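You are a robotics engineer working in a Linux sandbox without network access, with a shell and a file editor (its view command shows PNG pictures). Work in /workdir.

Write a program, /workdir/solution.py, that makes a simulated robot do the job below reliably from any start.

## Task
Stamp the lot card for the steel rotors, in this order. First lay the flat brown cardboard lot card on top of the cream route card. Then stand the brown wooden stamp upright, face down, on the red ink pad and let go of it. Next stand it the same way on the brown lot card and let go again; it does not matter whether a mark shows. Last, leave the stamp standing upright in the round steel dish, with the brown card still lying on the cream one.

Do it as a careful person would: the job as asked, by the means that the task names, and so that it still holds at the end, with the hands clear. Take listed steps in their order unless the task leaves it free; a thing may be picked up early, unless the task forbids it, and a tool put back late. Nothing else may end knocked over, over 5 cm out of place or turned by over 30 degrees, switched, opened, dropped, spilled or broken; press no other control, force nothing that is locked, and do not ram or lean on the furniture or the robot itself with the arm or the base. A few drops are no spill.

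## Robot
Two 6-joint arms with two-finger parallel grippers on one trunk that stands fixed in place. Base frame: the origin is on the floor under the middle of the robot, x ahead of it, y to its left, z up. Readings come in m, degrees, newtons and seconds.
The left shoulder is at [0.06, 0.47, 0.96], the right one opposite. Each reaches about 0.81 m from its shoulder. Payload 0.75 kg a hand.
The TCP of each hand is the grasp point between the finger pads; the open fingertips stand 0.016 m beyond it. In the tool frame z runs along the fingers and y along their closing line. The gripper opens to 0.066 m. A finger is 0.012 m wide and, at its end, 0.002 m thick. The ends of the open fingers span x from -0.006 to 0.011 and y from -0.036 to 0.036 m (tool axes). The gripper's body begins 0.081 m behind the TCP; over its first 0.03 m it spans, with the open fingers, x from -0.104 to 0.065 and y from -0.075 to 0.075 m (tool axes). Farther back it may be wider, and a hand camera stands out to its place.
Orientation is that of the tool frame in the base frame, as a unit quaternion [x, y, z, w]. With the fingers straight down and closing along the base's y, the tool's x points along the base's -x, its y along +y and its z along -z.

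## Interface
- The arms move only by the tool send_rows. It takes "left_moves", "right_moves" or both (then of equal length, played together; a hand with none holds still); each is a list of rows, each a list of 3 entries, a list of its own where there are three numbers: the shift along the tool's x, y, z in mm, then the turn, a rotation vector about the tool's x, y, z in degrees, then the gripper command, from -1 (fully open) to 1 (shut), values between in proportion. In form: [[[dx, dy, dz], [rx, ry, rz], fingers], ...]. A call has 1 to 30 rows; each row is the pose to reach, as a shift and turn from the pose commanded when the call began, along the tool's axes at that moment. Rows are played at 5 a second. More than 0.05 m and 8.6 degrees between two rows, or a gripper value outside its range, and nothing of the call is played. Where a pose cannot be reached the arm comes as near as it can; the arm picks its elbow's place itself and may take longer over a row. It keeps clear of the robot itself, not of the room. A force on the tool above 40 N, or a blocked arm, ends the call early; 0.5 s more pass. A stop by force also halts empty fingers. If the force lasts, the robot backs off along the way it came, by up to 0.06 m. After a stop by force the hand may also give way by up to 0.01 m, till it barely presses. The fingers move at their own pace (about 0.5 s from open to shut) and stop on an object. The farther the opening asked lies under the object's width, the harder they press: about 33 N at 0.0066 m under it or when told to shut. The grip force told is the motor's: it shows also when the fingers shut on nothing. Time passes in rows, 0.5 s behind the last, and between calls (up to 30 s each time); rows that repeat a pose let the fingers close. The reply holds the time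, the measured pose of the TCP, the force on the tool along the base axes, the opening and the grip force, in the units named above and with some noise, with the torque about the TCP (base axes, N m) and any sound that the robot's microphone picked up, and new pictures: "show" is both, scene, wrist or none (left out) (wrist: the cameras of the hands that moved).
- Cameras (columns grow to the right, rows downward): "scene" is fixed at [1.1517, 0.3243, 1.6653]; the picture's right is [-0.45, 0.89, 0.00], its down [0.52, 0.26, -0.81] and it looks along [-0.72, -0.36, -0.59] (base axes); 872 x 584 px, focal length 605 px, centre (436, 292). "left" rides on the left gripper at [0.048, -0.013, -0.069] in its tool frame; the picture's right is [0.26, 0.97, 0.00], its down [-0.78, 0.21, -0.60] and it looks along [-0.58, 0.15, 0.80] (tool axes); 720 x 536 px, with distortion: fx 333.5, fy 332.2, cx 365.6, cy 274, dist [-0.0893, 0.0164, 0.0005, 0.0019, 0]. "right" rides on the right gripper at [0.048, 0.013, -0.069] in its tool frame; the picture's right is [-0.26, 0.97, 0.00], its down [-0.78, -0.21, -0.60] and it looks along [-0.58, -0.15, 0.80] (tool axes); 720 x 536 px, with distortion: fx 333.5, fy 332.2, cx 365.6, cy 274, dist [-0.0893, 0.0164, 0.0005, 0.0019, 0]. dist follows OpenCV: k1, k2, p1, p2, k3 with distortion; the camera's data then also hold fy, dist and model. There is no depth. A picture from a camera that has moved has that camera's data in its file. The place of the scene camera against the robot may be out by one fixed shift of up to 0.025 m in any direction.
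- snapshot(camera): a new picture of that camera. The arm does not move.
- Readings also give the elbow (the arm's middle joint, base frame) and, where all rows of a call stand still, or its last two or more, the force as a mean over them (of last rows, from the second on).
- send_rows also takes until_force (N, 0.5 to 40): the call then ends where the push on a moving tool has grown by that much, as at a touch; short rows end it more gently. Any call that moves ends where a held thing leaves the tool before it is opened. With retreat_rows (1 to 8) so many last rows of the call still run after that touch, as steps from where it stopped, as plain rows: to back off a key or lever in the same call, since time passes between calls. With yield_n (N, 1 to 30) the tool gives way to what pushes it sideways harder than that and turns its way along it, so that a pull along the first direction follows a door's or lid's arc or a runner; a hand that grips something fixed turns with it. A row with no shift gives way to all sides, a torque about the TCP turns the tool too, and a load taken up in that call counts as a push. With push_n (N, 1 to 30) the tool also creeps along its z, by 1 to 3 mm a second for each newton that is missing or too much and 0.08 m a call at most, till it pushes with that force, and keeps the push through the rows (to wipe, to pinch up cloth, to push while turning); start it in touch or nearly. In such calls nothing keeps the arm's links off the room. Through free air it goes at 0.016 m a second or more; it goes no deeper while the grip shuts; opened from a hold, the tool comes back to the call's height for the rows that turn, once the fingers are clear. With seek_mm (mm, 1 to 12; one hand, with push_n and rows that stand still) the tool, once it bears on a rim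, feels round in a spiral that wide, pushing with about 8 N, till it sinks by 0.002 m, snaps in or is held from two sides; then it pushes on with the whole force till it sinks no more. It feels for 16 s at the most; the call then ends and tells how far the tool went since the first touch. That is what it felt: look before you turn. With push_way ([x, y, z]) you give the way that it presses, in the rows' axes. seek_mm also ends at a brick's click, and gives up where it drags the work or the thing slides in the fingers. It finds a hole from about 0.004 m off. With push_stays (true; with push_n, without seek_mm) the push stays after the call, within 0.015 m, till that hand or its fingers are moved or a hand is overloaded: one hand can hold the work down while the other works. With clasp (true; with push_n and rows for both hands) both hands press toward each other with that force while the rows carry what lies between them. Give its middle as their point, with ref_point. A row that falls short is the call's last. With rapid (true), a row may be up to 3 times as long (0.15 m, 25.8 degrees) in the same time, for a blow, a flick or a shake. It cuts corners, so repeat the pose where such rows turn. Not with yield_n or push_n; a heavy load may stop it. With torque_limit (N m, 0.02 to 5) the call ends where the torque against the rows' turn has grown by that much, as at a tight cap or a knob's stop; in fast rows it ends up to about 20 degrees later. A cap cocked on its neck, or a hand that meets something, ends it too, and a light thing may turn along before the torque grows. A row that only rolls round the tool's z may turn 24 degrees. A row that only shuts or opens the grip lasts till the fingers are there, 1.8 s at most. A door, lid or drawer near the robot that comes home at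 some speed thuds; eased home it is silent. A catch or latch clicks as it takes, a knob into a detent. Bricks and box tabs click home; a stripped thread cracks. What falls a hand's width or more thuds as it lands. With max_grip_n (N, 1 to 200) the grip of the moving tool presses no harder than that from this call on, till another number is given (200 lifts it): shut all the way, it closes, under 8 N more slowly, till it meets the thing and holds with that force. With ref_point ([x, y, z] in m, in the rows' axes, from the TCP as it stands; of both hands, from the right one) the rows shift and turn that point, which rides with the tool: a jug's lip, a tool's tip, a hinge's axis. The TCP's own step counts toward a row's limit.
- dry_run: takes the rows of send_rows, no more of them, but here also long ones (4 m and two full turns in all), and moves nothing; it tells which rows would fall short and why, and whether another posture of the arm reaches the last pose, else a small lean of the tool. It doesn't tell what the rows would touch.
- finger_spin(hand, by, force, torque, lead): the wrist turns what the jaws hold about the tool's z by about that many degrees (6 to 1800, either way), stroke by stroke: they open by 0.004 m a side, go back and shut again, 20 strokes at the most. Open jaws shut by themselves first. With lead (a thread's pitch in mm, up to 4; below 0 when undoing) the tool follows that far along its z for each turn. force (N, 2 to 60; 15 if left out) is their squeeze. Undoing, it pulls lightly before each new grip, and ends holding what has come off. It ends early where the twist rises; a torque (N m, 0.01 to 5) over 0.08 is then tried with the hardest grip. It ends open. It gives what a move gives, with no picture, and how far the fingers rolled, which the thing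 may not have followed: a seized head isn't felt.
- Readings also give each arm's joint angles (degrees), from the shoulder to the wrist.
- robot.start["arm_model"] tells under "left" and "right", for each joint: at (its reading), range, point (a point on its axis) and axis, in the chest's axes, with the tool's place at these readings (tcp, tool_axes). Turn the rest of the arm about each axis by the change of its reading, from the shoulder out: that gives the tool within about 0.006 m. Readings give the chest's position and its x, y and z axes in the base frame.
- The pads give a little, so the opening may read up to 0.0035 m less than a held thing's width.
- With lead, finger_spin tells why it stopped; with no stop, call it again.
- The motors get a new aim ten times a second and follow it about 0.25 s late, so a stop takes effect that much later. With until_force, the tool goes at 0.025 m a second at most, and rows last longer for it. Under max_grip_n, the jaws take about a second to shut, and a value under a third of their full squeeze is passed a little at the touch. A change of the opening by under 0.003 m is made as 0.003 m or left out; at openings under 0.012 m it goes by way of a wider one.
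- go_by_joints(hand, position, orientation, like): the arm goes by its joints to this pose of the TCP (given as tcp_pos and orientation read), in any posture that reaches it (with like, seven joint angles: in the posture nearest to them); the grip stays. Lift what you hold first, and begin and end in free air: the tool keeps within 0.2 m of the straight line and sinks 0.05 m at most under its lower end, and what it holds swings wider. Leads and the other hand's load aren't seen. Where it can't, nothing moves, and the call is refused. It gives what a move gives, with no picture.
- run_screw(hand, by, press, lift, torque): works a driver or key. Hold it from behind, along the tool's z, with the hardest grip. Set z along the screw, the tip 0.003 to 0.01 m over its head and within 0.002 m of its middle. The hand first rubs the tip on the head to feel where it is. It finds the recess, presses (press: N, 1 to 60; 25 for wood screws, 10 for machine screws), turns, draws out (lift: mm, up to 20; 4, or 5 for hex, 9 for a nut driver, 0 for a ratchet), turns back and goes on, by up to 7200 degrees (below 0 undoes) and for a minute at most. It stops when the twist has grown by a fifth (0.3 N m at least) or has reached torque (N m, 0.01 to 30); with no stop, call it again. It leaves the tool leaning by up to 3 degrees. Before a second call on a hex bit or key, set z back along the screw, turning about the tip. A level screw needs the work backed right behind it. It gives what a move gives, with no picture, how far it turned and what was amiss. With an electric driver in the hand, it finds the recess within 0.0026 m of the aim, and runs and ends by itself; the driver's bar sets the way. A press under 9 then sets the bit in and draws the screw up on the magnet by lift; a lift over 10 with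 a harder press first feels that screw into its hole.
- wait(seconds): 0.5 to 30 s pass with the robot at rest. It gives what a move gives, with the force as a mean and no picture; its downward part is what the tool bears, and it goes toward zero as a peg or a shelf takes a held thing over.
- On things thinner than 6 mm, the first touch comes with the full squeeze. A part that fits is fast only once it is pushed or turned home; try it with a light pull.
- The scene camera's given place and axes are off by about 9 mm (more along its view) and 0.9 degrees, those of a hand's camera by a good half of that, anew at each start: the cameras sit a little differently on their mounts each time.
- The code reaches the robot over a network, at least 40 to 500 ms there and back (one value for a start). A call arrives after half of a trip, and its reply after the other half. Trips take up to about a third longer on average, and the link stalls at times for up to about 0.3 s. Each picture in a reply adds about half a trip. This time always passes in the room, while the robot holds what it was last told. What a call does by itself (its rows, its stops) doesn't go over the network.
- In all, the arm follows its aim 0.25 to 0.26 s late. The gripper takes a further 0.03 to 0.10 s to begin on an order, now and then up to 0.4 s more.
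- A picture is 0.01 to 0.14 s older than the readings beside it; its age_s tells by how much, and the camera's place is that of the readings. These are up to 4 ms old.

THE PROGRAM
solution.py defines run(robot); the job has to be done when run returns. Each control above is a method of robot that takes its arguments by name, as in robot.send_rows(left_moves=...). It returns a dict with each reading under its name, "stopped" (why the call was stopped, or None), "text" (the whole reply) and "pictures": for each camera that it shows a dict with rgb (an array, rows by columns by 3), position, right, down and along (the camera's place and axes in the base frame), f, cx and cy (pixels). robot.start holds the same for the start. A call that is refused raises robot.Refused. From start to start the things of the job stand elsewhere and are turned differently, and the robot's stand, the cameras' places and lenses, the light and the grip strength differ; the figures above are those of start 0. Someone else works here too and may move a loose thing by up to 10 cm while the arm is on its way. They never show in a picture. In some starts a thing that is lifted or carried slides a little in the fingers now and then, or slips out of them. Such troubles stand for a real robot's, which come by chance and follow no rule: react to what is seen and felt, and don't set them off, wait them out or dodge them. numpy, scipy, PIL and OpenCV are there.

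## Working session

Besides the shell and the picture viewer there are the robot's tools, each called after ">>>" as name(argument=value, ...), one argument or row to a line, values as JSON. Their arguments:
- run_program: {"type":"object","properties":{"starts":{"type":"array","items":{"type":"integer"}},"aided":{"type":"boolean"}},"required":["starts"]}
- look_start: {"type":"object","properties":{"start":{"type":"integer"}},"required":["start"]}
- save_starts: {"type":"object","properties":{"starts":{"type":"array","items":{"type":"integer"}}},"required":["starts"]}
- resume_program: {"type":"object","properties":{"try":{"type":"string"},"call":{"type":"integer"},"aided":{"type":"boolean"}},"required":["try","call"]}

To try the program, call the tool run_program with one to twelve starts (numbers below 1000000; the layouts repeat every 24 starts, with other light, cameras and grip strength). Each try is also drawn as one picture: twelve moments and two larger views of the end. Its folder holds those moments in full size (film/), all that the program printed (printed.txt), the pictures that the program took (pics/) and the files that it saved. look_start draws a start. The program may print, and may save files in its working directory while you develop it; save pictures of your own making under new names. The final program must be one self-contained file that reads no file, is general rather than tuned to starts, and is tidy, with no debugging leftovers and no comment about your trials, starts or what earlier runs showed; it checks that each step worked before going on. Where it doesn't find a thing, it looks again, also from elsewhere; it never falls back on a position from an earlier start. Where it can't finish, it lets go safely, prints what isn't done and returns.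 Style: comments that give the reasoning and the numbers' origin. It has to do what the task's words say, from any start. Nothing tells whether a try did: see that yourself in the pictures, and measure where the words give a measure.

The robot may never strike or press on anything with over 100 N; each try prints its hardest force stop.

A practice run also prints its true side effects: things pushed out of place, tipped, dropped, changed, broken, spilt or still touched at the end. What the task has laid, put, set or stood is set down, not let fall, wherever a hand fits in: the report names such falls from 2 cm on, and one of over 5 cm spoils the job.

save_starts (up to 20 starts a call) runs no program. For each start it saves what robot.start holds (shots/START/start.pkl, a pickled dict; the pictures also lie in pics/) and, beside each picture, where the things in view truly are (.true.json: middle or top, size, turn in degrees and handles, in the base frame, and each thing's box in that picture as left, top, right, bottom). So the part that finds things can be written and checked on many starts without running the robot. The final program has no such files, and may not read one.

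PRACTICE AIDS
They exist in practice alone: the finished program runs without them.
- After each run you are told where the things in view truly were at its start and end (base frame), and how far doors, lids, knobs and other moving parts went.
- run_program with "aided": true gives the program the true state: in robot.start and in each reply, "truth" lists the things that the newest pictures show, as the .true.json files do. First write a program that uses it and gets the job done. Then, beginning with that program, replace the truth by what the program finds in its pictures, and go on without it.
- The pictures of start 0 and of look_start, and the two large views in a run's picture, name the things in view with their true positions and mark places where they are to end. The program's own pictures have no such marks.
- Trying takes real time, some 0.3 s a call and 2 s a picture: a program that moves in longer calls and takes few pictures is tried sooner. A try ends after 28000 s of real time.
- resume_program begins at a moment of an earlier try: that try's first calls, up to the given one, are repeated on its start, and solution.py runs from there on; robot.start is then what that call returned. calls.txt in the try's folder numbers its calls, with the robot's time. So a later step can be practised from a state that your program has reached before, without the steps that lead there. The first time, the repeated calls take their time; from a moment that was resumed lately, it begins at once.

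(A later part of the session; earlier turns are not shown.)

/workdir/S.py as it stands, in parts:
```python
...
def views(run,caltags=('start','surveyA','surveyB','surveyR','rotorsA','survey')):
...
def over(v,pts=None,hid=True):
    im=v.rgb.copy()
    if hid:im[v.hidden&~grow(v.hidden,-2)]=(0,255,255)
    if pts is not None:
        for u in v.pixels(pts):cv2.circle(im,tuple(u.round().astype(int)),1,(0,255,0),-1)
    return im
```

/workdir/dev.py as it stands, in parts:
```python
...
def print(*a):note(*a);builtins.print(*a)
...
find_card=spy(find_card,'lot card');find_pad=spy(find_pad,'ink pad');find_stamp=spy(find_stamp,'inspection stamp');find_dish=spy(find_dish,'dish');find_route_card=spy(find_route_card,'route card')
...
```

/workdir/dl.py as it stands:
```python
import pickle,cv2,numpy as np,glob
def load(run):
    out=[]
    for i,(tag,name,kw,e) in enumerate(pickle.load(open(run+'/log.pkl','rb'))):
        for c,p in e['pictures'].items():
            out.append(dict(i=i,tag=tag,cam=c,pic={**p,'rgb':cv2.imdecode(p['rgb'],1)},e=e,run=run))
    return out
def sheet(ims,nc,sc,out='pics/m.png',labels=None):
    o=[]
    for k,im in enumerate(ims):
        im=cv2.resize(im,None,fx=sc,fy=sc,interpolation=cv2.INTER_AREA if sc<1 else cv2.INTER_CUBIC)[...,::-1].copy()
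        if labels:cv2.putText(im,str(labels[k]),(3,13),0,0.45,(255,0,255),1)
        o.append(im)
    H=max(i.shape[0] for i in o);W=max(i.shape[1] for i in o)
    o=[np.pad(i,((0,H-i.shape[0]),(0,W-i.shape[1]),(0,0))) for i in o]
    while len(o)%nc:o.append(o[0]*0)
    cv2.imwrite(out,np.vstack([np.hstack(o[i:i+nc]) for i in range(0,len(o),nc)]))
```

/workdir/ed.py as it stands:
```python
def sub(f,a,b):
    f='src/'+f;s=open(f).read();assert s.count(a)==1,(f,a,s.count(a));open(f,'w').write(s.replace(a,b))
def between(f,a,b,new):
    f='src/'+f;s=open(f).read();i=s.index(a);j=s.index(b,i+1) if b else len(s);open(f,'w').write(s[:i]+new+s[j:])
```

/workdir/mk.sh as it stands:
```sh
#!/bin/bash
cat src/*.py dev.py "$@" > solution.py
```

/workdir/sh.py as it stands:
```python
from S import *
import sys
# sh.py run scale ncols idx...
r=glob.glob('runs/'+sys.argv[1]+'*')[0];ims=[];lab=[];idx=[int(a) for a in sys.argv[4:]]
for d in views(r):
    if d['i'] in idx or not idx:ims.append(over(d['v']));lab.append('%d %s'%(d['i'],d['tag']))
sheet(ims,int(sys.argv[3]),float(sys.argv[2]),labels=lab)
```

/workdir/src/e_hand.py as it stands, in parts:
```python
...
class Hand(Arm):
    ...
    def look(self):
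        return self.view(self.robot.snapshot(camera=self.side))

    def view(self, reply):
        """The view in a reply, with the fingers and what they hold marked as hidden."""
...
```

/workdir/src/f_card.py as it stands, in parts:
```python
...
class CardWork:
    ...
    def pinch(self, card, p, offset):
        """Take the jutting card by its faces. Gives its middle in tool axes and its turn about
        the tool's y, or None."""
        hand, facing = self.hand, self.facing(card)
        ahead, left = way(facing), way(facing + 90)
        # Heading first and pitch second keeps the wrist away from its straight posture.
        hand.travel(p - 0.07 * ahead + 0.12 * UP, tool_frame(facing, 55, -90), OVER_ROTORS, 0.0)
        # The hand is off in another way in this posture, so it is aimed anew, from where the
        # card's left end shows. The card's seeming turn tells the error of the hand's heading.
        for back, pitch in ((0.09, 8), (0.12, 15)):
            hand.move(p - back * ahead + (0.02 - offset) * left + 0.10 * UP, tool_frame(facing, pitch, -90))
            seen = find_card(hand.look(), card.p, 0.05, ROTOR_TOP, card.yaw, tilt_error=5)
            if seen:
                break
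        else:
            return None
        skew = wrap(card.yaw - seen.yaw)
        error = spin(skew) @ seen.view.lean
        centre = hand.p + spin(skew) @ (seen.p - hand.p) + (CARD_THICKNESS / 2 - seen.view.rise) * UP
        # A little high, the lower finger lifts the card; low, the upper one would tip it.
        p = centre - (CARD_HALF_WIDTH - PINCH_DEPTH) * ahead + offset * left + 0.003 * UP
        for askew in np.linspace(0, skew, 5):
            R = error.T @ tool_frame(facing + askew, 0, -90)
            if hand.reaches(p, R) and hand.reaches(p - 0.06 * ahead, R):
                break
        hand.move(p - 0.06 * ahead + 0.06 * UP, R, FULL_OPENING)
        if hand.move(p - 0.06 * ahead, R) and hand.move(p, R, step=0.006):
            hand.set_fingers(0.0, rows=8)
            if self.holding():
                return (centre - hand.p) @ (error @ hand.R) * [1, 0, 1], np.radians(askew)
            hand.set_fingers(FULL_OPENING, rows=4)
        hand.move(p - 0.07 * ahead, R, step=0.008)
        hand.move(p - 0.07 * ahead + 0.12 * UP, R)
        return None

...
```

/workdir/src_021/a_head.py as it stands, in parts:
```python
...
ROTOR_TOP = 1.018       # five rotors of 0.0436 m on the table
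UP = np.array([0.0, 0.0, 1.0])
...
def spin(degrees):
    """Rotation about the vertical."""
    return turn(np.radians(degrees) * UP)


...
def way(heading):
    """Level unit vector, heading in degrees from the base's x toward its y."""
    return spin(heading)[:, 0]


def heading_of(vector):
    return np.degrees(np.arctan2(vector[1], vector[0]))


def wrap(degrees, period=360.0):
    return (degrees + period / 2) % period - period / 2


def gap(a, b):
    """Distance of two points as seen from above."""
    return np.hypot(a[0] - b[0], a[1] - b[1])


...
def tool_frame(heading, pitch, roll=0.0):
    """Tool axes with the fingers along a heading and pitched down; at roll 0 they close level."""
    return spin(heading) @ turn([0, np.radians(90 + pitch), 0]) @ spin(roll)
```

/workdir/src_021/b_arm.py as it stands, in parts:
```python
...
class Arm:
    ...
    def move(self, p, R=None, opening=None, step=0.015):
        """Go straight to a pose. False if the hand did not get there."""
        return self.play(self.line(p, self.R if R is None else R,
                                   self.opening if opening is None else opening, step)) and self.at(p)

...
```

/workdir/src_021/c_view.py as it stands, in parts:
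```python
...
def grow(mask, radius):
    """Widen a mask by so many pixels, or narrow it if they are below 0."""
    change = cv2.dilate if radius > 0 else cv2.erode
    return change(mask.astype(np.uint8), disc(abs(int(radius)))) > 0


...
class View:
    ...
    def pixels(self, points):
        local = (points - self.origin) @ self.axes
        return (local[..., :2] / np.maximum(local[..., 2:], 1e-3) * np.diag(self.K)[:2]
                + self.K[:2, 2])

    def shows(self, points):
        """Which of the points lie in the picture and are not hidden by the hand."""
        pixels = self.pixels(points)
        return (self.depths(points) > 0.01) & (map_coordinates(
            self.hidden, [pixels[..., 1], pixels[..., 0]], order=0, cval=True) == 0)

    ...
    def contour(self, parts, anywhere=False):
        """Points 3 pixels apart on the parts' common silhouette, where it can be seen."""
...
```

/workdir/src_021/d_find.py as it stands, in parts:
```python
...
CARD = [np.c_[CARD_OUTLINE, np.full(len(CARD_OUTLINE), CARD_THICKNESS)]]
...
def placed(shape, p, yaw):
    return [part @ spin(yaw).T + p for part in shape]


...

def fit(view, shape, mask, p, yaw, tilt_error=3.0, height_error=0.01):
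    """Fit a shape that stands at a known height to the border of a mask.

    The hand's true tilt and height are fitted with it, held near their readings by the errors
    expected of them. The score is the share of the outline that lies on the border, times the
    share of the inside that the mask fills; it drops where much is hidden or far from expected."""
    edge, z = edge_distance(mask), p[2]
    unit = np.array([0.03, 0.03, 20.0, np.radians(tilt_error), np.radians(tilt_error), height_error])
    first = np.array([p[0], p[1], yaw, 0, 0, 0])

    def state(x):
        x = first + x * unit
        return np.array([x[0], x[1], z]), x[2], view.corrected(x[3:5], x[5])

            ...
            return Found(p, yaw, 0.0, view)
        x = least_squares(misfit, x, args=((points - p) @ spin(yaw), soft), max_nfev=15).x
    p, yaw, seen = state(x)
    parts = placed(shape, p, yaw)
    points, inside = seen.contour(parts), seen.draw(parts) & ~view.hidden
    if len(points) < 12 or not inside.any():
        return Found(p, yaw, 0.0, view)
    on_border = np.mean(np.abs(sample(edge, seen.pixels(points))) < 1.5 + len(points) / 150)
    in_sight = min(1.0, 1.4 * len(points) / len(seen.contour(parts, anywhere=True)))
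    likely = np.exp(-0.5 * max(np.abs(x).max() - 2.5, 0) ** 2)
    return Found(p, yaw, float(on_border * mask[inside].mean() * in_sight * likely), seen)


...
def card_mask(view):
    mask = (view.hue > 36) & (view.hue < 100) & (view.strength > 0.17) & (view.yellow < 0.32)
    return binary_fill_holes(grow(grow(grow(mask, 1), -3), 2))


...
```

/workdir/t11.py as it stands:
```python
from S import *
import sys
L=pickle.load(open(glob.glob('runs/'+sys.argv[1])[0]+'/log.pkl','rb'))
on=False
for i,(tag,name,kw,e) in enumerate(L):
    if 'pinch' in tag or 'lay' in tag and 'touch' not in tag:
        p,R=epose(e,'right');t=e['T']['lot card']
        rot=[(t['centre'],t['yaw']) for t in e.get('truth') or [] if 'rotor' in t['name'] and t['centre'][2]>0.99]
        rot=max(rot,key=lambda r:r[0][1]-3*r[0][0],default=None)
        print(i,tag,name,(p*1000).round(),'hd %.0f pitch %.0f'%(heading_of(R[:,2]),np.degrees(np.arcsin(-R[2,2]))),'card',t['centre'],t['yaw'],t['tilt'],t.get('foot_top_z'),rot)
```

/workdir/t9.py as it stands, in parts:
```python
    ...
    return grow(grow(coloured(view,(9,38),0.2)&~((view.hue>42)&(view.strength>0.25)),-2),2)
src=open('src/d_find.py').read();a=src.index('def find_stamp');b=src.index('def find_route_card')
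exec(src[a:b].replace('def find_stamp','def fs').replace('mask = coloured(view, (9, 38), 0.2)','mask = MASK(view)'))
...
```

```bash
cd /workdir && grep "pinch\|study\|drag" runs/025_start92023/notes.txt | grep -v STOP| cut -c1-130 | head -20; python3 t11.py 025_start92023 | head -17 | cut -c1-170; grep -h "pinch lot" runs/025*/notes.txt | cut -c1-80; python3 sh.py 025_start92023 0.7 2 38 48
```

```text
 #7 study lot c 0.98 err(-2 -5) dyaw -37 lean(1.3 1.7) rise -1 true [ 0.659 -0.354  1.02 ] -90.0 0
 #7 plan_drag (array([-0.1524,  0.0264,  0.    ]), 0)
 #9 drag lot c 0.99 err(-1 -1) dyaw -36 lean(0.5 1.4) rise -2 true [ 0.659 -0.354  1.02 ] -90.0 0
 #22 study lot c 0.94 err(-2 -6) dyaw -37 lean(1.1 1.7) rise -0 true [ 0.539 -0.338  1.02 ] -86.0 0
 #22 plan_drag (array([-0.0344,  0.0044,  0.    ]), 0)
 #24 drag lot c 0.91 err(-1 -1) dyaw -37 lean(0.5 2.1) rise 0 true [ 0.539 -0.338  1.02 ] -86.0 0
 #34 study lot c 0.92 err(1 -8) dyaw -37 lean(0.4 1.0) rise -1 true [ 0.509 -0.335  1.02 ] -84.0 0
 #37 pinch lot c 0.64 err(21 39) dyaw -43 lean(5.3 2.9) rise 10 true [ 0.509 -0.335  1.02 ] -84.0 0
  SHORT 40 pinch/move [-13.  26.   1.]
  SHORT 41 pinch/move [ 13. -24.  -0.]
 #42 pinch None
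 #44 study lot c 0.93 err(0 -8) dyaw -38 lean(0.6 1.2) rise -1 true [ 0.514 -0.338  1.02 ] -88.0 0
 #47 pinch lot c 0.68 err(18 33) dyaw -43 lean(4.8 2.2) rise 7 true [ 0.514 -0.338  1.02 ] -88.0 0
  SHORT 52 pinch/move [-3. -1.  8.]
 #52 pinch None
 #54 study lot c 0.94 err(0 -8) dyaw -37 lean(0.6 1.2) rise -1 true [ 0.516 -0.338  1.02 ] -90.0 0
 #57 pinch lot c 0.66 err(32 37) dyaw -44 lean(7.4 3.6) rise 20 true [ 0.516 -0.338  1.02 ] -90.0 0
 #62 pinch None
 #64 study lot c 0.94 err(1 -8) dyaw -37 lean(0.7 1.0) rise -2 true [ 0.516 -0.337  1.02 ] -91.0 0
 #67 pinch lot c 0.69 err(34 36) dyaw -44 lean(8.0 4.0) rise 24 true [ 0.516 -0.337  1.02 ] -91.0 0
35 pinch/travel send_rows [ 416. -296. 1137.] hd -31 pitch 55 card [0.509, -0.335, 1.02] -84.0 0 [1.018, 1.021] ([0.522, -0.292, 0.997], -57.0)
36 pinch/move send_rows [ 413. -264. 1115.] hd -32 pitch 8 card [0.509, -0.335, 1.02] -84.0 0 [1.018, 1.021] ([0.522, -0.292, 0.997], -57.0)
37 pinch snapshot [ 413. -264. 1115.] hd -32 pitch 8 card [0.509, -0.335, 1.02] -84.0 0 [1.018, 1.021] ([0.522, -0.292, 0.997], -57.0)
38 pinch/move send_rows [ 449. -244. 1078.] hd -37 pitch -6 card [0.509, -0.335, 1.02] -84.0 0 [1.018, 1.021] ([0.522, -0.292, 0.997], -57.0)
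39 pinch/move send_rows [ 449. -246. 1010.] hd -37 pitch -6 card [0.509, -0.335, 1.02] -84.0 0 [1.018, 1.021] ([0.522, -0.292, 0.997], -57.0)
40 pinch/move send_rows [ 486. -249. 1013.] hd -34 pitch -5 card [0.514, -0.338, 1.02] -88.0 0 [1.018, 1.021] ([0.531, -0.297, 0.997], -60.0)
41 pinch/move send_rows [ 452. -262. 1012.] hd -40 pitch -6 card [0.514, -0.338, 1.02] -88.0 0 [1.018, 1.021] ([0.531, -0.297, 0.997], -59.0)
42 pinch/move send_rows [ 439. -238. 1134.] hd -37 pitch -6 card [0.514, -0.338, 1.02] -88.0 0 [1.018, 1.021] ([0.531, -0.297, 0.997], -59.0)
45 pinch/travel send_rows [ 425. -294. 1137.] hd -36 pitch 55 card [0.514, -0.338, 1.02] -88.0 0 [1.018, 1.021] ([0.531, -0.297, 0.997], -59.0)
46 pinch/move send_rows [ 425. -260. 1116.] hd -35 pitch 8 card [0.514, -0.338, 1.02] -88.0 0 [1.018, 1.021] ([0.531, -0.297, 0.997], -59.0)
47 pinch snapshot [ 425. -260. 1116.] hd -35 pitch 8 card [0.514, -0.338, 1.02] -88.0 0 [1.018, 1.021] ([0.531, -0.297, 0.997], -59.0)
48 pinch/move send_rows [ 456. -247. 1078.] hd -42 pitch -5 card [0.514, -0.338, 1.02] -88.0 0 [1.018, 1.021] ([0.531, -0.297, 0.997], -59.0)
49 pinch/move send_rows [ 454. -250. 1014.] hd -42 pitch -5 card [0.514, -0.338, 1.02] -88.0 0 [1.018, 1.021] ([0.531, -0.297, 0.997], -59.0)
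50 pinch/move send_rows [ 483. -259. 1016.] hd -40 pitch -4 card [0.516, -0.338, 1.02] -90.0 0 [1.018, 1.022] ([0.534, -0.297, 0.997], -60.0)
51 pinch/move send_rows [ 445. -244. 1013.] hd -41 pitch -5 card [0.516, -0.338, 1.02] -90.0 0 [1.018, 1.022] ([0.534, -0.297, 0.997], -60.0)
52 pinch/move send_rows [ 443. -243. 1144.] hd -41 pitch -5 card [0.516, -0.338, 1.02] -90.0 0 [1.018, 1.022] ([0.534, -0.297, 0.997], -60.0)
55 pinch/travel send_rows [ 427. -292. 1136.] hd -37 pitch 56 card [0.516, -0.338, 1.02] -90.0 0 [1.018, 1.022] ([0.534, -0.297, 0.997], -60.0)
 #38 pinch lot c 0.93 err(4 23) dyaw -31 lean(3.7 5.4) rise -9 true [ 0.557 -0.4
 #47 pinch lot c 0.73 err(-8 0) dyaw -34 lean(-0.6 -0.1) rise 5 true [ 0.505 -0.
 #39 pinch lot c 0.81 err(-10 -1) dyaw -34 lean(-2.4 0.6) rise 8 true [ 0.553 -0
 #39 pinch lot c none true [ 0.506 -0.512  1.02 ] -87.0 0
 #41 pinch lot c 0.70 err(-17 -6) dyaw -33 lean(1.2 -2.3) rise -0 true [ 0.506 -
 #38 pinch lot c 0.59 err(-8 -14) dyaw -36 lean(1.6 0.5) rise -2 true [ 0.507 -0
 #37 pinch lot c 0.64 err(21 39) dyaw -43 lean(5.3 2.9) rise 10 true [ 0.509 -0.
 #47 pinch lot c 0.68 err(18 33) dyaw -43 lean(4.8 2.2) rise 7 true [ 0.514 -0.3
 #57 pinch lot c 0.66 err(32 37) dyaw -44 lean(7.4 3.6) rise 20 true [ 0.516 -0.
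 #67 pinch lot c 0.69 err(34 36) dyaw -44 lean(8.0 4.0) rise 24 true [ 0.516 -0.
 #77 pinch lot c 0.67 err(22 31) dyaw -44 lean(5.3 2.1) rise 8 true [ 0.515 -0.3
 #87 pinch lot c 0.68 err(34 32) dyaw -43 lean(7.6 4.4) rise 25 true [ 0.515 -0.
 #97 pinch lot c 0.69 err(29 31) dyaw -43 lean(6.4 3.5) rise 17 true [ 0.515 -0.
 #107 pinch lot c 0.66 err(32 33) dyaw -43 lean(7.1 3.9) rise 21 true [ 0.515 -0Exception ignored on flushing sys.stdout:
BrokenPipeError: [Errno 32] Broken pipe
Traceback (most recent call last):
  File "/workdir/sh.py", line 7, in <module>
    sheet(ims,int(sys.argv[3]),float(sys.argv[2]),labels=lab)
    ~~~~~^^^^^^^^^^^^^^^^^^^^^^^^^^^^^^^^^^^^^^^^^^^^^^^^^^^^
  File "/workdir/dl.py", line 14, in sheet
    H=max(i.shape[0] for i in o);W=max(i.shape[1] for i in o)
ValueError: max() iterable argument is empty
```

View /workdir/pics/m.png

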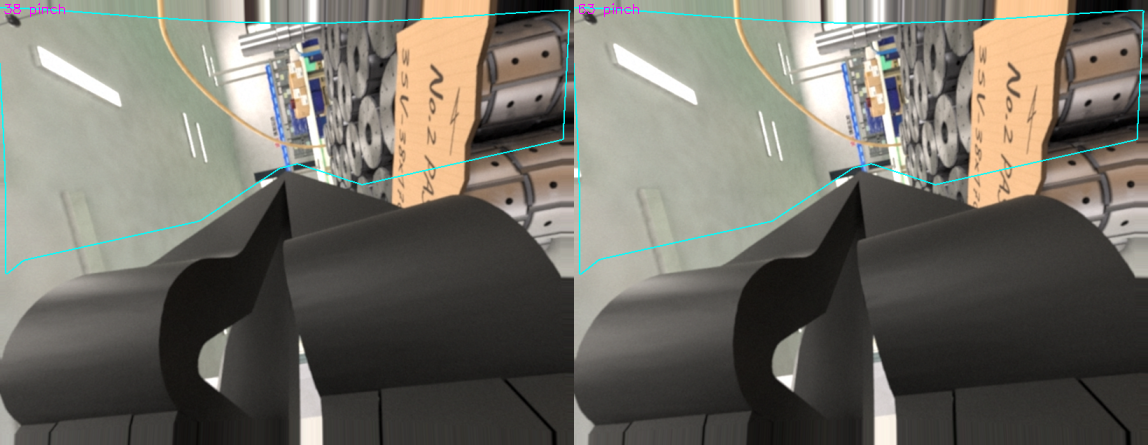

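```bash
cd /workdir && cat > t14.py <<'E'
from S import *
import sys,re
# pinch views with fit
ims=[];lab=[]
for a in sys.argv[1:]:
    r,i=a.split(':');r='runs/'+r;D=views(r);d=[d for d in D if d['i']==int(i)][0];s=[x for x in D if x['i']<int(i) and x['tag']=='study'][-1]
    card=find_card(s['v'],np.array([0.55,-0.38]),(0.1,0.25),ROTOR_TOP)
    f=find_card(d['v'],card.p,0.05,ROTOR_TOP,card.yaw,tilt_error=5)
    im=over(d['v']);m=card_mask(d['v']);im[m&~grow(m,-1)]=(255,0,0)
    if f:
        for u in f.view.pixels(f.view.contour(placed(CARD,f.p,f.yaw),True)):cv2.circle(im,tuple(u.round().astype(int)),1,(0,255,0),-1)
    ims.append(im[:420,380:]);lab.append(a[4:]+' %.2f'%(f.score if f else 0))
sheet(ims,3,0.9,labels=lab)
E
python3 t14.py 025_start92023:37 025_start92023:57 025_start19:39 025_start23:38 025_start16:39 025_start1022:38
```

```text
(no output)
```

View /workdir/pics/m.png

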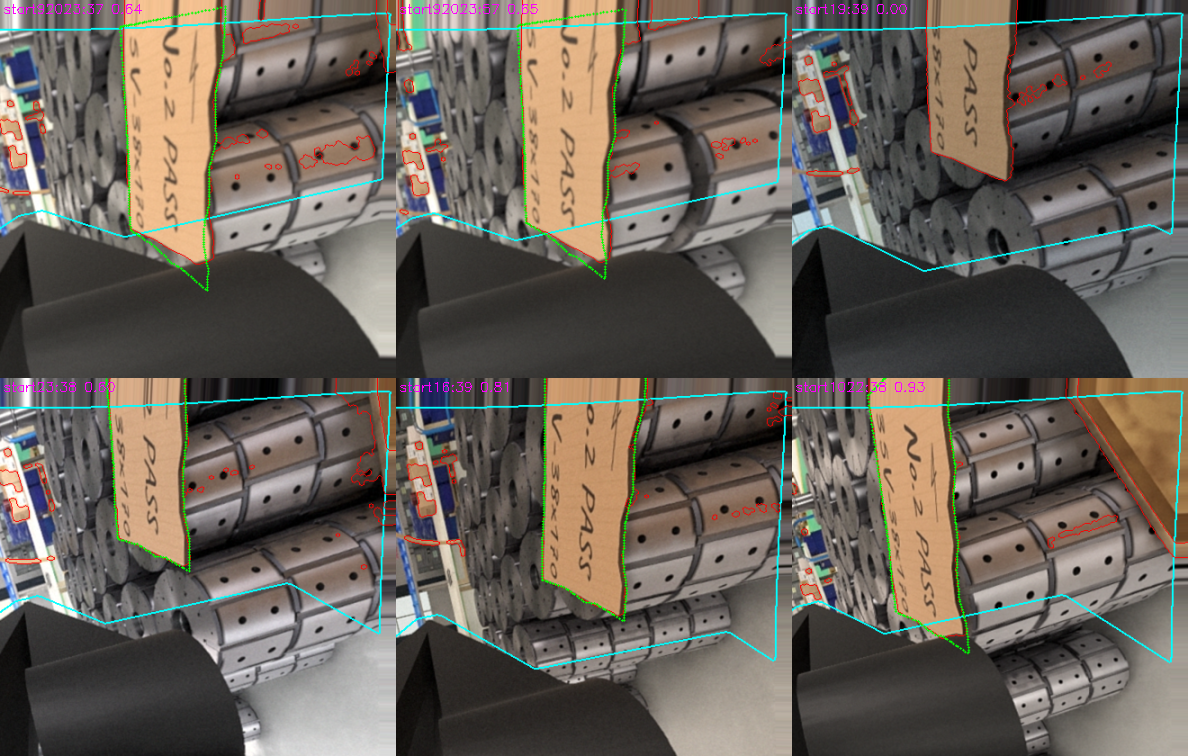

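```bash
cd /workdir && python3 - <<'E'
from ed import *
between('f_card.py','        # The hand is off in another way','        skew = wrap','''        # The hand is off in another way in this posture, so it is aimed anew. Only half of the card
        # fits in beside the fingers, and its place along its length is known only if an end shows.
        for side in (0.035, 0.065, 0.005):
            hand.move(p - 0.08 * ahead + (side - offset) * left + 0.10 * UP, tool_frame(facing, 5, -90))
            seen = find_card(hand.look(), card.p, 0.05, ROTOR_TOP, card.yaw, tilt_error=5, share=0.4)
            if seen:
                corners = placed(CARD, seen.p, seen.yaw)[0]
                if seen.view.shows(corners[(corners - seen.p) @ left > 0.055] + 0.005 * left).all():
                    break
        else:
            return None
        # The card's seeming turn tells the error of the hand's heading.
''')
sub('f_card.py','''        if hand.move(p - 0.06 * ahead, R) and hand.move(p, R, step=0.006):
''','''        # In stages, so that a finger which meets a rotor pushes no farther.
        if hand.move(p - 0.06 * ahead, R) and all(
                hand.move(stage, R, step=0.006) and gap(hand.p, stage) < 0.01
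                for stage in p - np.outer([0.03, 0.015, 0], ahead)):
''')
sub('d_find.py','def fit(view, shape, mask, p, yaw, tilt_error=3.0, height_error=0.01):','def fit(view, shape, mask, p, yaw, tilt_error=3.0, height_error=0.01, share=0.7):')
sub('d_find.py','''share of the inside that the mask fills; it drops where much is hidden or far from expected."""''','''share of the inside that the mask fills. It drops where less than the given share of the
    outline can be seen, or where the fit is far from what was expected."""''')
sub('d_find.py','min(1.0, 1.4 * len(points) / len(seen.contour(parts, anywhere=True)))','min(1.0, len(points) / len(seen.contour(parts, anywhere=True)) / share)')
E
cat > t15.py <<'E'
from S import *
import sys,re
for r in sorted(sum((glob.glob('runs/'+a+'*') for a in sys.argv[1:]),[])):
    D=views(r);o=[]
    for d in [d for d in D if d['tag']=='pinch'][:3]:
        s=[x for x in D if x['i']<d['i'] and x['tag']=='study'][-1]
        card=find_card(s['v'],np.array([0.55,-0.38]),(0.1,0.25),ROTOR_TOP)
        f=find_card(d['v'],card.p,0.05,ROTOR_TOP,card.yaw,tilt_error=5,share=0.4)
        if not f:o.append('none');continue
        left=way(heading_of(d['R'][:,2])+90);c=placed(CARD,f.p,f.yaw)[0];e=c[(c-f.p)@left>0.055]
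        m=max([k for k in range(-30,90,2) if f.view.shows(e+k/1000*left).all()],default=None)
        o.append('%.2f end %s d%s skew %.0f'%(f.score,m,((f.p-card.p)@spin(heading_of(d['R'][:,2]))*1000)[:2].round(),wrap(card.yaw-f.yaw)))
    print(r[5:],' | '.join(o))
E
(python3 t15.py 025 024 021 > /tmp/a.txt &  python3 t15.py 020 019 > /tmp/b.txt; wait; cat /tmp/a.txt /tmp/b.txt)
```

```text
021_start1021 0.98 end -30 d[-5.  5.] skew -0
021_start1022 
021_start2001 0.93 end -12 d[-3.  2.] skew 0
021_start3002 0.97 end None d[ 5. -5.] skew 3
021_start40005 0.94 end -12 d[  2. -17.] skew 0
021_start50009 0.98 end None d[-11.  11.] skew -1
021_start600014 0.96 end None d[-15.  30.] skew -4
021_start700016 0.97 end None d[-17.  13.] skew -6
021_start81019 0.97 end 4 d[ 10. -18.] skew 4
021_start92023 0.78 end None d[-13.  15.] skew -3
024_start1022 0.95 end None d[-10.  28.] skew -6
024_start16 0.96 end -30 d[-2. -5.] skew -1
024_start600014 0.94 end None d[-16.  29.] skew -5
024_start92023 0.67 end None d[-12.   6.] skew -1 | 0.66 end None d[-14.   6.] skew -3 | 0.68 end None d[-12.   7.] skew -2
025_start1022 0.97 end -28 d[-13.  24.] skew -5
025_start15 0.95 end 10 d[-4. -6.] skew -0
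025_start16 0.92 end 20 d[-2. -3.] skew -2
025_start19 0.84 end 38 d[  1. -23.] skew 3 | 0.94 end 60 d[ -2. -20.] skew 3
025_start23 0.95 end 20 d[  4. -20.] skew 3
025_start92023 0.79 end None d[-8. 51.] skew 6 | 0.76 end None d[-10.  44.] skew 6 | 0.76 end None d[-2. 55.] skew 7
019_start10 0.96 end None d[-15.  16.] skew -5
019_start3 0.95 end None d[-7.  4.] skew -1
019_start4 0.96 end None d[-7.  3.] skew 0
019_start6 0.94 end -20 d[ 5. -6.] skew 2
019_start7 0.96 end None d[-14.  15.] skew -4
019_start8 0.96 end None d[-19.  15.] skew -7
020_start11 0.91 end None d[5. 9.] skew 8
020_start12 0.99 end -20 d[  6. -15.] skew 2
020_start13 0.97 end -30 d[-6.  3.] skew 1
020_start15 0.99 end None d[-3. -5.] skew 1
020_start17 0.95 end None d[-6. 12.] skew -1
020_start18 0.98 end -4 d[  8. -20.] skew 5
020_start20 0.98 end -4 d[ 10. -12.] skew 5
020_start8 0.98 end None d[-17.  14.] skew -7
```

```bash
cd /workdir && sed -i 's/left=way(heading_of(d\[.R.\]\[:,2\])+90)/left=way(heading_of(d["R"][:,2])-90)/' t15.py && (python3 t15.py 024 021 > /tmp/a.txt &  python3 t15.py 020 019 > /tmp/b.txt; wait; cat /tmp/a.txt /tmp/b.txt | cut -c1-60)
```

```text
021_start1021 0.98 end -20 d[-5.  5.] skew -0
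021_start1022 
021_start2001 0.93 end -18 d[-3.  2.] skew 0
021_start3002 0.97 end None d[ 5. -5.] skew 3
021_start40005 0.94 end None d[  2. -17.] skew 0
021_start50009 0.98 end -20 d[-11.  11.] skew -1
021_start600014 0.96 end 10 d[-15.  30.] skew -4
021_start700016 0.97 end -14 d[-17.  13.] skew -6
021_start81019 0.97 end None d[ 10. -18.] skew 4
021_start92023 0.78 end -18 d[-13.  15.] skew -3
024_start1022 0.95 end 4 d[-10.  28.] skew -6
024_start16 0.96 end -26 d[-2. -5.] skew -1
024_start600014 0.94 end 10 d[-16.  29.] skew -5
024_start92023 0.67 end -22 d[-12.   6.] skew -1 | 0.66 end 
019_start10 0.96 end -8 d[-15.  16.] skew -5
019_start3 0.95 end -20 d[-7.  4.] skew -1
019_start4 0.96 end -24 d[-7.  3.] skew 0
019_start6 0.94 end None d[ 5. -6.] skew 2
019_start7 0.96 end -2 d[-14.  15.] skew -4
019_start8 0.96 end -4 d[-19.  15.] skew -7
020_start11 0.91 end -12 d[5. 9.] skew 8
020_start12 0.99 end None d[  6. -15.] skew 2
020_start13 0.97 end -22 d[-6.  3.] skew 1
020_start15 0.99 end None d[-3. -5.] skew 1
020_start17 0.95 end -18 d[-6. 12.] skew -1
020_start18 0.98 end None d[  8. -20.] skew 5
020_start20 0.98 end None d[ 10. -12.] skew 5
020_start8 0.98 end -6 d[-17.  14.] skew -7
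```

```bash
cd /workdir && sed -i 's/for side in (0.035, 0.065, 0.005)/for side in (0.05, 0.085, 0.015)/' src/f_card.py && ./mk.sh && python3 -c "import solution" && python3 chk.py 025 | grep -v "pinch/move" | cut -c1-150; grep -h "stands_on dish\|sight dish" runs/025_start23/notes.txt | cut -c1-110
```

```text
025_start1022 [8. 1.] drags 2 pinches 1 drift [30, 4, 4, 13] fall [0, 0, 1] rotor 0 
025_start15 [1. 2.] drags 3 pinches 1 drift [10, 15, 3, 4] fall [2, 1, 0] rotor 0 
025_start16 [ 5. 10.] drags 2 pinches 1 drift [17, 5, 3, 14] fall [1, 1, 4] rotor 0 
025_start19 [-1. -6.] drags 2 pinches 1 drift [9, 1, 2, 2] fall [0, 0, 0] rotor 0  
    #39 pinch lot c none true [ 0.506 -0.512
025_start23 [-6. -2.] drags 2 pinches 1 drift [13, 7, 4, 9] fall [1, 2, 2] rotor 0  
    SHORT 75 sweep/survey/travel [-11. -17. -14.] 
    SHORT 139 stands_on/locate/travel [ 1. -1. 15.]
 #155 carry/sight dish 0.79 err(-10 16) dyaw -17 lean(2.4 4.0) rise 1 true [0.472 0.124 0.814] 17.0 None
 #155 carry/sight dish 0.79 err(-10 16) dyaw -17 lean(2.4 4.0) rise 1 true [0.472 0.124 0.814] 17.0 None
```

>>> run_program(
  starts=[92023,600014,21,22],
  aided=true,
)

```text
start 92023: the program ran to its end; ended at 181 s after 107 calls; force stops 0; side effects: none; picture: runs/026_start92023/film.png
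truly, at the start (base frame, m): lot card middle [0.659, -0.354, 1.02], turned -90.0 degrees; route card middle [0.35, -0.085, 0.8], turned -84.0 degrees; inspection stamp middle [0.339, 0.074, 0.835], turned 31.0 degrees; ink pad middle [0.497, 0.065, 0.807], turned -167.0 degrees; dish top [0.386, 0.234, 0.814], turned 62.0 degrees; shipping box middle [0.35, 0.43, 0.855], turned -90.0 degrees; large rotor middle [0.532, -0.622, 0.997], turned -85.0 degrees; large rotor middle [0.536, -0.539, 0.997], turned -72.0 degrees; large rotor middle [0.532, -0.622, 0.953], turned -81.0 degrees; large rotor middle [0.537, -0.539, 0.953], turned -56.0 degrees; large rotor middle [0.532, -0.622, 0.909], turned -70.0 degrees; large rotor middle [0.529, -0.456, 0.997], turned -82.0 degrees; bronze bush middle [0.37, -0.552, 0.814], turned -90.0 degrees; bronze bush middle [0.303, -0.502, 0.814], turned -90.0 degrees; scored bush middle [0.275, -0.482, 0.814], turned -90.0 degrees; large rotor middle [0.617, -0.626, 0.997], turned -78.0 degrees
truly, at the end (base frame, m): lot card middle [0.506, -0.336, 1.02], turned -83.0 degrees; route card middle [0.35, -0.085, 0.8], turned -84.0 degrees; inspection stamp middle [0.339, 0.074, 0.835], turned 31.0 degrees; ink pad middle [0.497, 0.065, 0.807], turned -167.0 degrees; dish top [0.386, 0.234, 0.814], turned 62.0 degrees; large rotor middle [0.529, -0.456, 0.997], turned -82.0 degrees; large rotor middle [0.537, -0.374, 0.997], turned -60.0 degrees; large rotor middle [0.536, -0.539, 0.997], turned -72.0 degrees; large rotor middle [0.522, -0.292, 0.997], turned -57.0 degrees; shipping box middle [0.35, 0.43, 0.855], turned -90.0 degrees; large rotor middle [0.532, -0.622, 0.997], turned -85.0 degrees; open carton middle [0.36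, -0.422, 0.861], turned -90.0 degrees; large rotor middle [0.522, -0.291, 0.953], turned -86.0 degrees; scored bush middle [0.275, -0.482, 0.814], turned -90.0 degrees; bronze bush middle [0.309, -0.402, 0.814], turned -90.0 degrees; bronze bush middle [0.303, -0.502, 0.814], turned -90.0 degrees
Stopped: the lot card could not be taken from the rotors. Not done: the lot card laid on the route card; the stamp stood on the ink pad; the stamp stood on the lot card; the stamp left in the dish; the lot card still on the route card.

start 600014: the program ran to its end; ended at 330 s after 186 calls; force stops 2, the hardest at 40 N; side effects: none; picture: runs/026_start600014/film.png
truly, at the start (base frame, m): lot card middle [0.709, -0.454, 1.02], turned -90.0 degrees; route card middle [0.4, -0.185, 0.8], turned -84.0 degrees; inspection stamp middle [0.407, -0.046, 0.835], turned 64.0 degrees; ink pad middle [0.52, 0.06, 0.807], turned -55.0 degrees; dish top [0.357, 0.151, 0.814], turned -2.0 degrees; shipping box middle [0.4, 0.33, 0.855], turned -90.0 degrees; scored bush middle [0.326, -0.582, 0.814], turned -90.0 degrees; bronze bush middle [0.353, -0.602, 0.814], turned -90.0 degrees; large rotor middle [0.582, -0.722, 0.997], turned -85.0 degrees; bronze bush middle [0.42, -0.652, 0.814], turned -90.0 degrees; large rotor middle [0.587, -0.639, 0.997], turned -72.0 degrees; open carton middle [0.411, -0.522, 0.861], turned -90.0 degrees; large rotor middle [0.582, -0.722, 0.953], turned -81.0 degrees; bronze bush middle [0.359, -0.502, 0.814], turned -90.0 degrees; large rotor middle [0.579, -0.556, 0.997], turned -82.0 degrees; right parts cupboard door middle [0.329, 0.768, 0.92], turned to 0.0 degrees (shut 0.0, open 105.0)
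truly, at the end (base frame, m): lot card middle [0.408, -0.195, 0.802], turned -46.0 degrees; route card middle [0.401, -0.188, 0.8], turned -84.0 degrees; inspection stamp middle [0.337, 0.134, 0.849], turned 96.0 degrees; ink pad middle [0.521, 0.059, 0.807], turned -55.0 degrees; dish top [0.357, 0.151, 0.814], turned -2.0 degrees; large rotor middle [0.578, -0.393, 0.997], turned -56.0 degrees; large rotor middle [0.587, -0.474, 0.997], turned -60.0 degrees; large rotor middle [0.579, -0.556, 0.997], turned -82.0 degrees; large rotor middle [0.578, -0.393, 0.953], turned -85.0 degrees; open carton middle [0.41, -0.525, 0.861], turned -90.0 degrees; large rotor middle [0.587, -0.473, 0.953], turned -88.0 degrees; bronze bush middle [0.368, -0.405, 0.814], turned -90.0 degrees; bronze bush middle [0.359, -0.505, 0.814], turned -90.0 degrees; shipping box middle [0.4, 0.33, 0.855], turned -90.0 degrees; large rotor middle [0.58, -0.556, 0.953], turned -72.0 degrees; bronze bush middle [0.419, -0.455, 0.814], turned -90.0 degrees
truly, parts that move: right parts cupboard door turns from 0 (shut) to 105 (open) degrees: 0 at the start, 0 to 0 on the way, 0 at the end
  STOP 39 pinch/move stopped in row 5 (right hand): the force on the tool passed its limit at 40 N (the readings are from after the stop); the commanded pose is now the measured one
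  STOP 49 pinch/move stopped in row 5 (right hand): the force on the tool passed its limit at 40 N (the readings are from after the stop); the commanded pose is now the measured one
margin 30
margin 36
margin 50
The job is done.

start 21: the program ran to its end; ended at 264 s after 160 calls; force stops 0; side effects: none; picture: runs/026_start21/film.png
truly, at the start (base frame, m): lot card middle [0.659, -0.404, 1.02], turned -90.0 degrees; route card middle [0.35, -0.135, 0.8], turned -84.0 degrees; inspection stamp middle [0.335, -0.023, 0.835], turned -28.0 degrees; ink pad middle [0.444, 0.004, 0.807], turned 43.0 degrees; dish top [0.386, 0.174, 0.814], turned -155.0 degrees; shipping box middle [0.35, 0.38, 0.855], turned -90.0 degrees; large rotor middle [0.532, -0.672, 0.997], turned -85.0 degrees; large rotor middle [0.537, -0.589, 0.997], turned -72.0 degrees; bronze bush middle [0.303, -0.552, 0.814], turned -90.0 degrees; large rotor middle [0.532, -0.672, 0.953], turned -81.0 degrees; scored bush middle [0.276, -0.532, 0.814], turned -90.0 degrees; bronze bush middle [0.37, -0.602, 0.814], turned -90.0 degrees; large rotor middle [0.537, -0.589, 0.953], turned -56.0 degrees; large rotor middle [0.529, -0.506, 0.997], turned -82.0 degrees; large rotor middle [0.532, -0.671, 0.909], turned -70.0 degrees; open carton middle [0.361, -0.472, 0.861], turned -90.0 degrees
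truly, at the end (base frame, m): lot card middle [0.364, -0.131, 0.802], turned -47.0 degrees; route card middle [0.358, -0.132, 0.8], turned -83.0 degrees; inspection stamp middle [0.379, 0.177, 0.849], turned 33.0 degrees; ink pad middle [0.445, 0.003, 0.807], turned 43.0 degrees; dish top [0.386, 0.174, 0.814], turned -155.0 degrees; large rotor middle [0.529, -0.506, 0.997], turned -82.0 degrees; large rotor middle [0.537, -0.424, 0.997], turned -60.0 degrees; large rotor middle [0.522, -0.341, 0.997], turned -57.0 degrees; large rotor middle [0.53, -0.506, 0.953], turned -72.0 degrees; large rotor middle [0.537, -0.589, 0.997], turned -72.0 degrees; large rotor middle [0.537, -0.423, 0.953], turned -88.0 degrees; large rotor middle [0.522, -0.341, 0.953], turned -86.0 degrees; open carton middle [0.361, -0.472, 0.861], turned -90.0 degrees; shipping box middle [0.35, 0.38, 0.855], turned -90.0 degrees; large rotor middle [0.537, -0.589, 0.953], turned -56.0 degrees; large rotor middle [0.53, -0.506, 0.909], turned -69.0 degrees
margin 26
margin 36
margin 57
The job is done.

start 22: the program ran to its end; ended at 366 s after 171 calls; force stops 0; side effects: none; picture: runs/026_start22/film.png
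truly, at the start (base frame, m): lot card middle [0.659, -0.354, 1.02], turned -90.0 degrees; route card middle [0.35, -0.085, 0.8], turned -84.0 degrees; inspection stamp middle [0.277, 0.104, 0.835], turned 104.0 degrees; ink pad middle [0.477, 0.031, 0.807], turned 71.0 degrees; dish top [0.458, 0.241, 0.814], turned 174.0 degrees; shipping box middle [0.35, 0.43, 0.855], turned -90.0 degrees; large rotor middle [0.532, -0.622, 0.997], turned -85.0 degrees; large rotor middle [0.532, -0.622, 0.953], turned -81.0 degrees; large rotor middle [0.536, -0.539, 0.997], turned -72.0 degrees; large rotor middle [0.537, -0.539, 0.953], turned -56.0 degrees; large rotor middle [0.532, -0.622, 0.909], turned -70.0 degrees; bronze bush middle [0.37, -0.552, 0.814], turned -90.0 degrees; bronze bush middle [0.303, -0.502, 0.814], turned -90.0 degrees; large rotor middle [0.529, -0.456, 0.997], turned -82.0 degrees; scored bush middle [0.275, -0.482, 0.814], turned -90.0 degrees; large rotor middle [0.617, -0.626, 0.997], turned -78.0 degrees
truly, at the end (base frame, m): lot card middle [0.357, -0.088, 0.802], turned -45.0 degrees; route card middle [0.35, -0.086, 0.8], turned -84.0 degrees; inspection stamp middle [0.464, 0.246, 0.849], turned -131.0 degrees; ink pad middle [0.477, 0.03, 0.807], turned 71.0 degrees; dish top [0.458, 0.241, 0.814], turned 174.0 degrees; large rotor middle [0.529, -0.456, 0.997], turned -82.0 degrees; large rotor middle [0.537, -0.374, 0.997], turned -60.0 degrees; large rotor middle [0.536, -0.539, 0.997], turned -72.0 degrees; large rotor middle [0.53, -0.456, 0.953], turned -72.0 degrees; large rotor middle [0.522, -0.292, 0.997], turned -57.0 degrees; large rotor middle [0.537, -0.373, 0.953], turned -88.0 degrees; shipping box middle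 [0.35, 0.43, 0.855], turned -90.0 degrees; large rotor middle [0.537, -0.539, 0.953], turned -56.0 degrees; open carton middle [0.36, -0.422, 0.861], turned -90.0 degrees; large rotor middle [0.532, -0.622, 0.997], turned -85.0 degrees; large rotor middle [0.53, -0.456, 0.909], turned -69.0 degrees
margin 34
margin 44
margin 57
The job is done.
```

```bash
cd /workdir && grep -h "pinch lot\|study lot" runs/026_start600014/notes.txt runs/026_start2[12]/notes.txt | cut -c1-110; grep -h "pinch lot" runs/026_start92023/notes.txt | head -4| cut -c1-110; python3 t11.py 026_start600014 2>/dev/null | head -8 | cut -c1-170; python3 t11.py 024_start600014 2>/dev/null | head -7 | cut -c1-170; sed -i 's/tilt_error=5)/tilt_error=5,share=0.4)/' t14.py; python3 t14.py 026_start92023:37 026_start92023:39 026_start92023:41 026_start600014:36 026_start21:38 026_start22:37
```

```text
 #8 study lot c 0.97 err(-4 -2) dyaw -35 lean(4.4 0.8) rise 5 true [ 0.709 -0.454  1.02 ] -90.0 0
 #23 study lot c 0.94 err(-4 -5) dyaw -34 lean(4.4 0.8) rise 5 true [ 0.585 -0.437  1.02 ] -92.0 0
 #33 study lot c 0.90 err(-4 -4) dyaw -34 lean(4.7 0.7) rise 4 true [ 0.559 -0.434  1.02 ] -93.0 0
 #36 pinch lot c 0.78 err(33 35) dyaw -36 lean(8.8 7.1) rise 13 true [ 0.559 -0.434  1.02 ] -93.0 0
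 #43 study lot c 0.89 err(-4 -4) dyaw -35 lean(4.6 0.9) rise 5 true [ 0.561 -0.435  1.02 ] -94.0 0
 #46 pinch lot c 0.79 err(34 34) dyaw -37 lean(8.9 6.8) rise 12 true [ 0.561 -0.435  1.02 ] -94.0 0
 #53 study lot c 0.88 err(-4 -5) dyaw -35 lean(4.7 0.7) rise 4 true [ 0.562 -0.435  1.02 ] -94.0 0
 #56 pinch lot c 0.93 err(7 26) dyaw -32 lean(4.3 4.7) rise -10 true [ 0.562 -0.435  1.02 ] -94.0 0
 #8 study lot c 0.98 err(-4 4) dyaw -33 lean(-0.5 2.5) rise 0 true [ 0.659 -0.404  1.02 ] -90.0 0
 #23 study lot c 0.95 err(-5 6) dyaw -34 lean(-0.5 2.6) rise 0 true [ 0.538 -0.391  1.02 ] -84.0 0
 #35 study lot c 0.95 err(-3 5) dyaw -34 lean(-0.8 2.0) rise -1 true [ 0.505 -0.385  1.02 ] -76.0 0
 #38 pinch lot c 0.60 err(-7 -4) dyaw -33 lean(-0.2 -1.4) rise 6 true [ 0.505 -0.385  1.02 ] -76.0 0
 #7 study lot c 0.98 err(-2 -2) dyaw -36 lean(4.0 0.7) rise 2 true [ 0.659 -0.354  1.02 ] -90.0 0
 #24 study lot c 0.93 err(-1 -4) dyaw -35 lean(4.1 0.9) rise 3 true [ 0.538 -0.339  1.02 ] -92.0 0
 #37 study lot c 0.91 err(1 -5) dyaw -36 lean(4.0 0.4) rise 1 true [ 0.503 -0.334  1.02 ] -93.0 0
 #40 pinch lot c 0.93 err(3 22) dyaw -32 lean(3.4 5.5) rise -9 true [ 0.503 -0.334  1.02 ] -93.0 0
 #39 pinch lot c 0.88 err(-3 16) dyaw -33 lean(-0.1 3.3) rise -0 true [ 0.506 -0.336  1.02 ] -83.0 0
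 #41 pinch lot c none true [ 0.506 -0.336  1.02 ] -83.0 0
 #43 pinch lot c 0.83 err(15 41) dyaw -39 lean(3.1 3.4) rise 6 true [ 0.506 -0.336  1.02 ] -83.0 0
 #48 pinch lot c 0.84 err(-4 17) dyaw -33 lean(-0.1 2.9) rise -2 true [ 0.506 -0.336  1.02 ] -83.0 0
34 pinch/travel send_rows [ 467. -384. 1138.] hd -38 pitch 55 card [0.559, -0.434, 1.02] -93.0 0 [1.018, 1.021] ([0.572, -0.391, 0.997], -57.0)
35 pinch/move send_rows [ 494. -331. 1115.] hd -37 pitch 5 card [0.559, -0.434, 1.02] -93.0 0 [1.018, 1.021] ([0.572, -0.391, 0.997], -57.0)
36 pinch snapshot [ 494. -331. 1115.] hd -37 pitch 5 card [0.559, -0.434, 1.02] -93.0 0 [1.018, 1.021] ([0.572, -0.391, 0.997], -57.0)
37 pinch/move send_rows [ 515. -349. 1072.] hd -39 pitch -11 card [0.559, -0.434, 1.02] -93.0 0 [1.018, 1.021] ([0.572, -0.391, 0.997], -57.0)
38 pinch/move send_rows [ 515. -349. 1015.] hd -39 pitch -12 card [0.559, -0.434, 1.02] -93.0 0 [1.018, 1.021] ([0.572, -0.391, 0.997], -57.0)
39 pinch/move send_rows [ 525. -349. 1015.] hd -38 pitch -11 card [0.561, -0.435, 1.02] -94.0 0 [1.018, 1.021] ([0.577, -0.392, 0.997], -56.0)
40 pinch/move send_rows [ 504. -344. 1012.] hd -39 pitch -11 card [0.561, -0.435, 1.02] -94.0 0 [1.018, 1.021] ([0.577, -0.392, 0.997], -56.0)
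41 pinch/move send_rows [ 506. -340. 1131.] hd -38 pitch -11 card [0.561, -0.435, 1.02] -94.0 0 [1.018, 1.021] ([0.577, -0.392, 0.997], -56.0)
35 pinch/travel send_rows [ 467. -383. 1139.] hd -38 pitch 55 card [0.556, -0.436, 1.02] -94.0 0 [1.018, 1.021] ([0.572, -0.391, 0.997], -57.0)
36 pinch/move send_rows [ 464. -386. 1115.] hd -38 pitch 2 card [0.556, -0.436, 1.02] -94.0 0 [1.018, 1.021] ([0.572, -0.391, 0.997], -57.0)
37 pinch snapshot [ 464. -386. 1115.] hd -38 pitch 2 card [0.556, -0.436, 1.02] -94.0 0 [1.018, 1.021] ([0.572, -0.391, 0.997], -57.0)
38 pinch/move send_rows [ 478. -366. 1094.] hd -34 pitch -6 card [0.556, -0.436, 1.02] -94.0 0 [1.018, 1.021] ([0.572, -0.391, 0.997], -57.0)
39 pinch/move send_rows [ 478. -365. 1033.] hd -34 pitch -6 card [0.556, -0.436, 1.02] -94.0 0 [1.018, 1.021] ([0.572, -0.391, 0.997], -57.0)
40 pinch/move send_rows [ 525. -402. 1033.] hd -34 pitch -6 card [0.556, -0.436, 1.02] -94.0 0 [1.018, 1.021] ([0.572, -0.391, 0.997], -57.0)
41 pinch/set_fingers send_rows [ 526. -402. 1032.] hd -34 pitch -6 card [0.556, -0.436, 1.024] -94.0 3 [1.018, 1.031] ([0.572, -0.391, 0.997], -57.0)Traceback (most recent call last):
  File "/workdir/t14.py", line 6, in <module>
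    r,i=a.split(':');r='runs/'+r;D=views(r);d=[d for d in D if d['i']==int(i)][0];s=[x for x in D if x['i']<int(i) and x['tag']=='study'][-1]
                                              ~~~~~~~~~~~~~~~~~~~~~~~~~~~~~~~~^^^
IndexError: list index out of range
```

```bash
cd /workdir && python3 t14.py 026_start92023:39 026_start92023:41 026_start92023:43 026_start600014:36 026_start600014:56 026_start21:38
```

```text
(no output)
```

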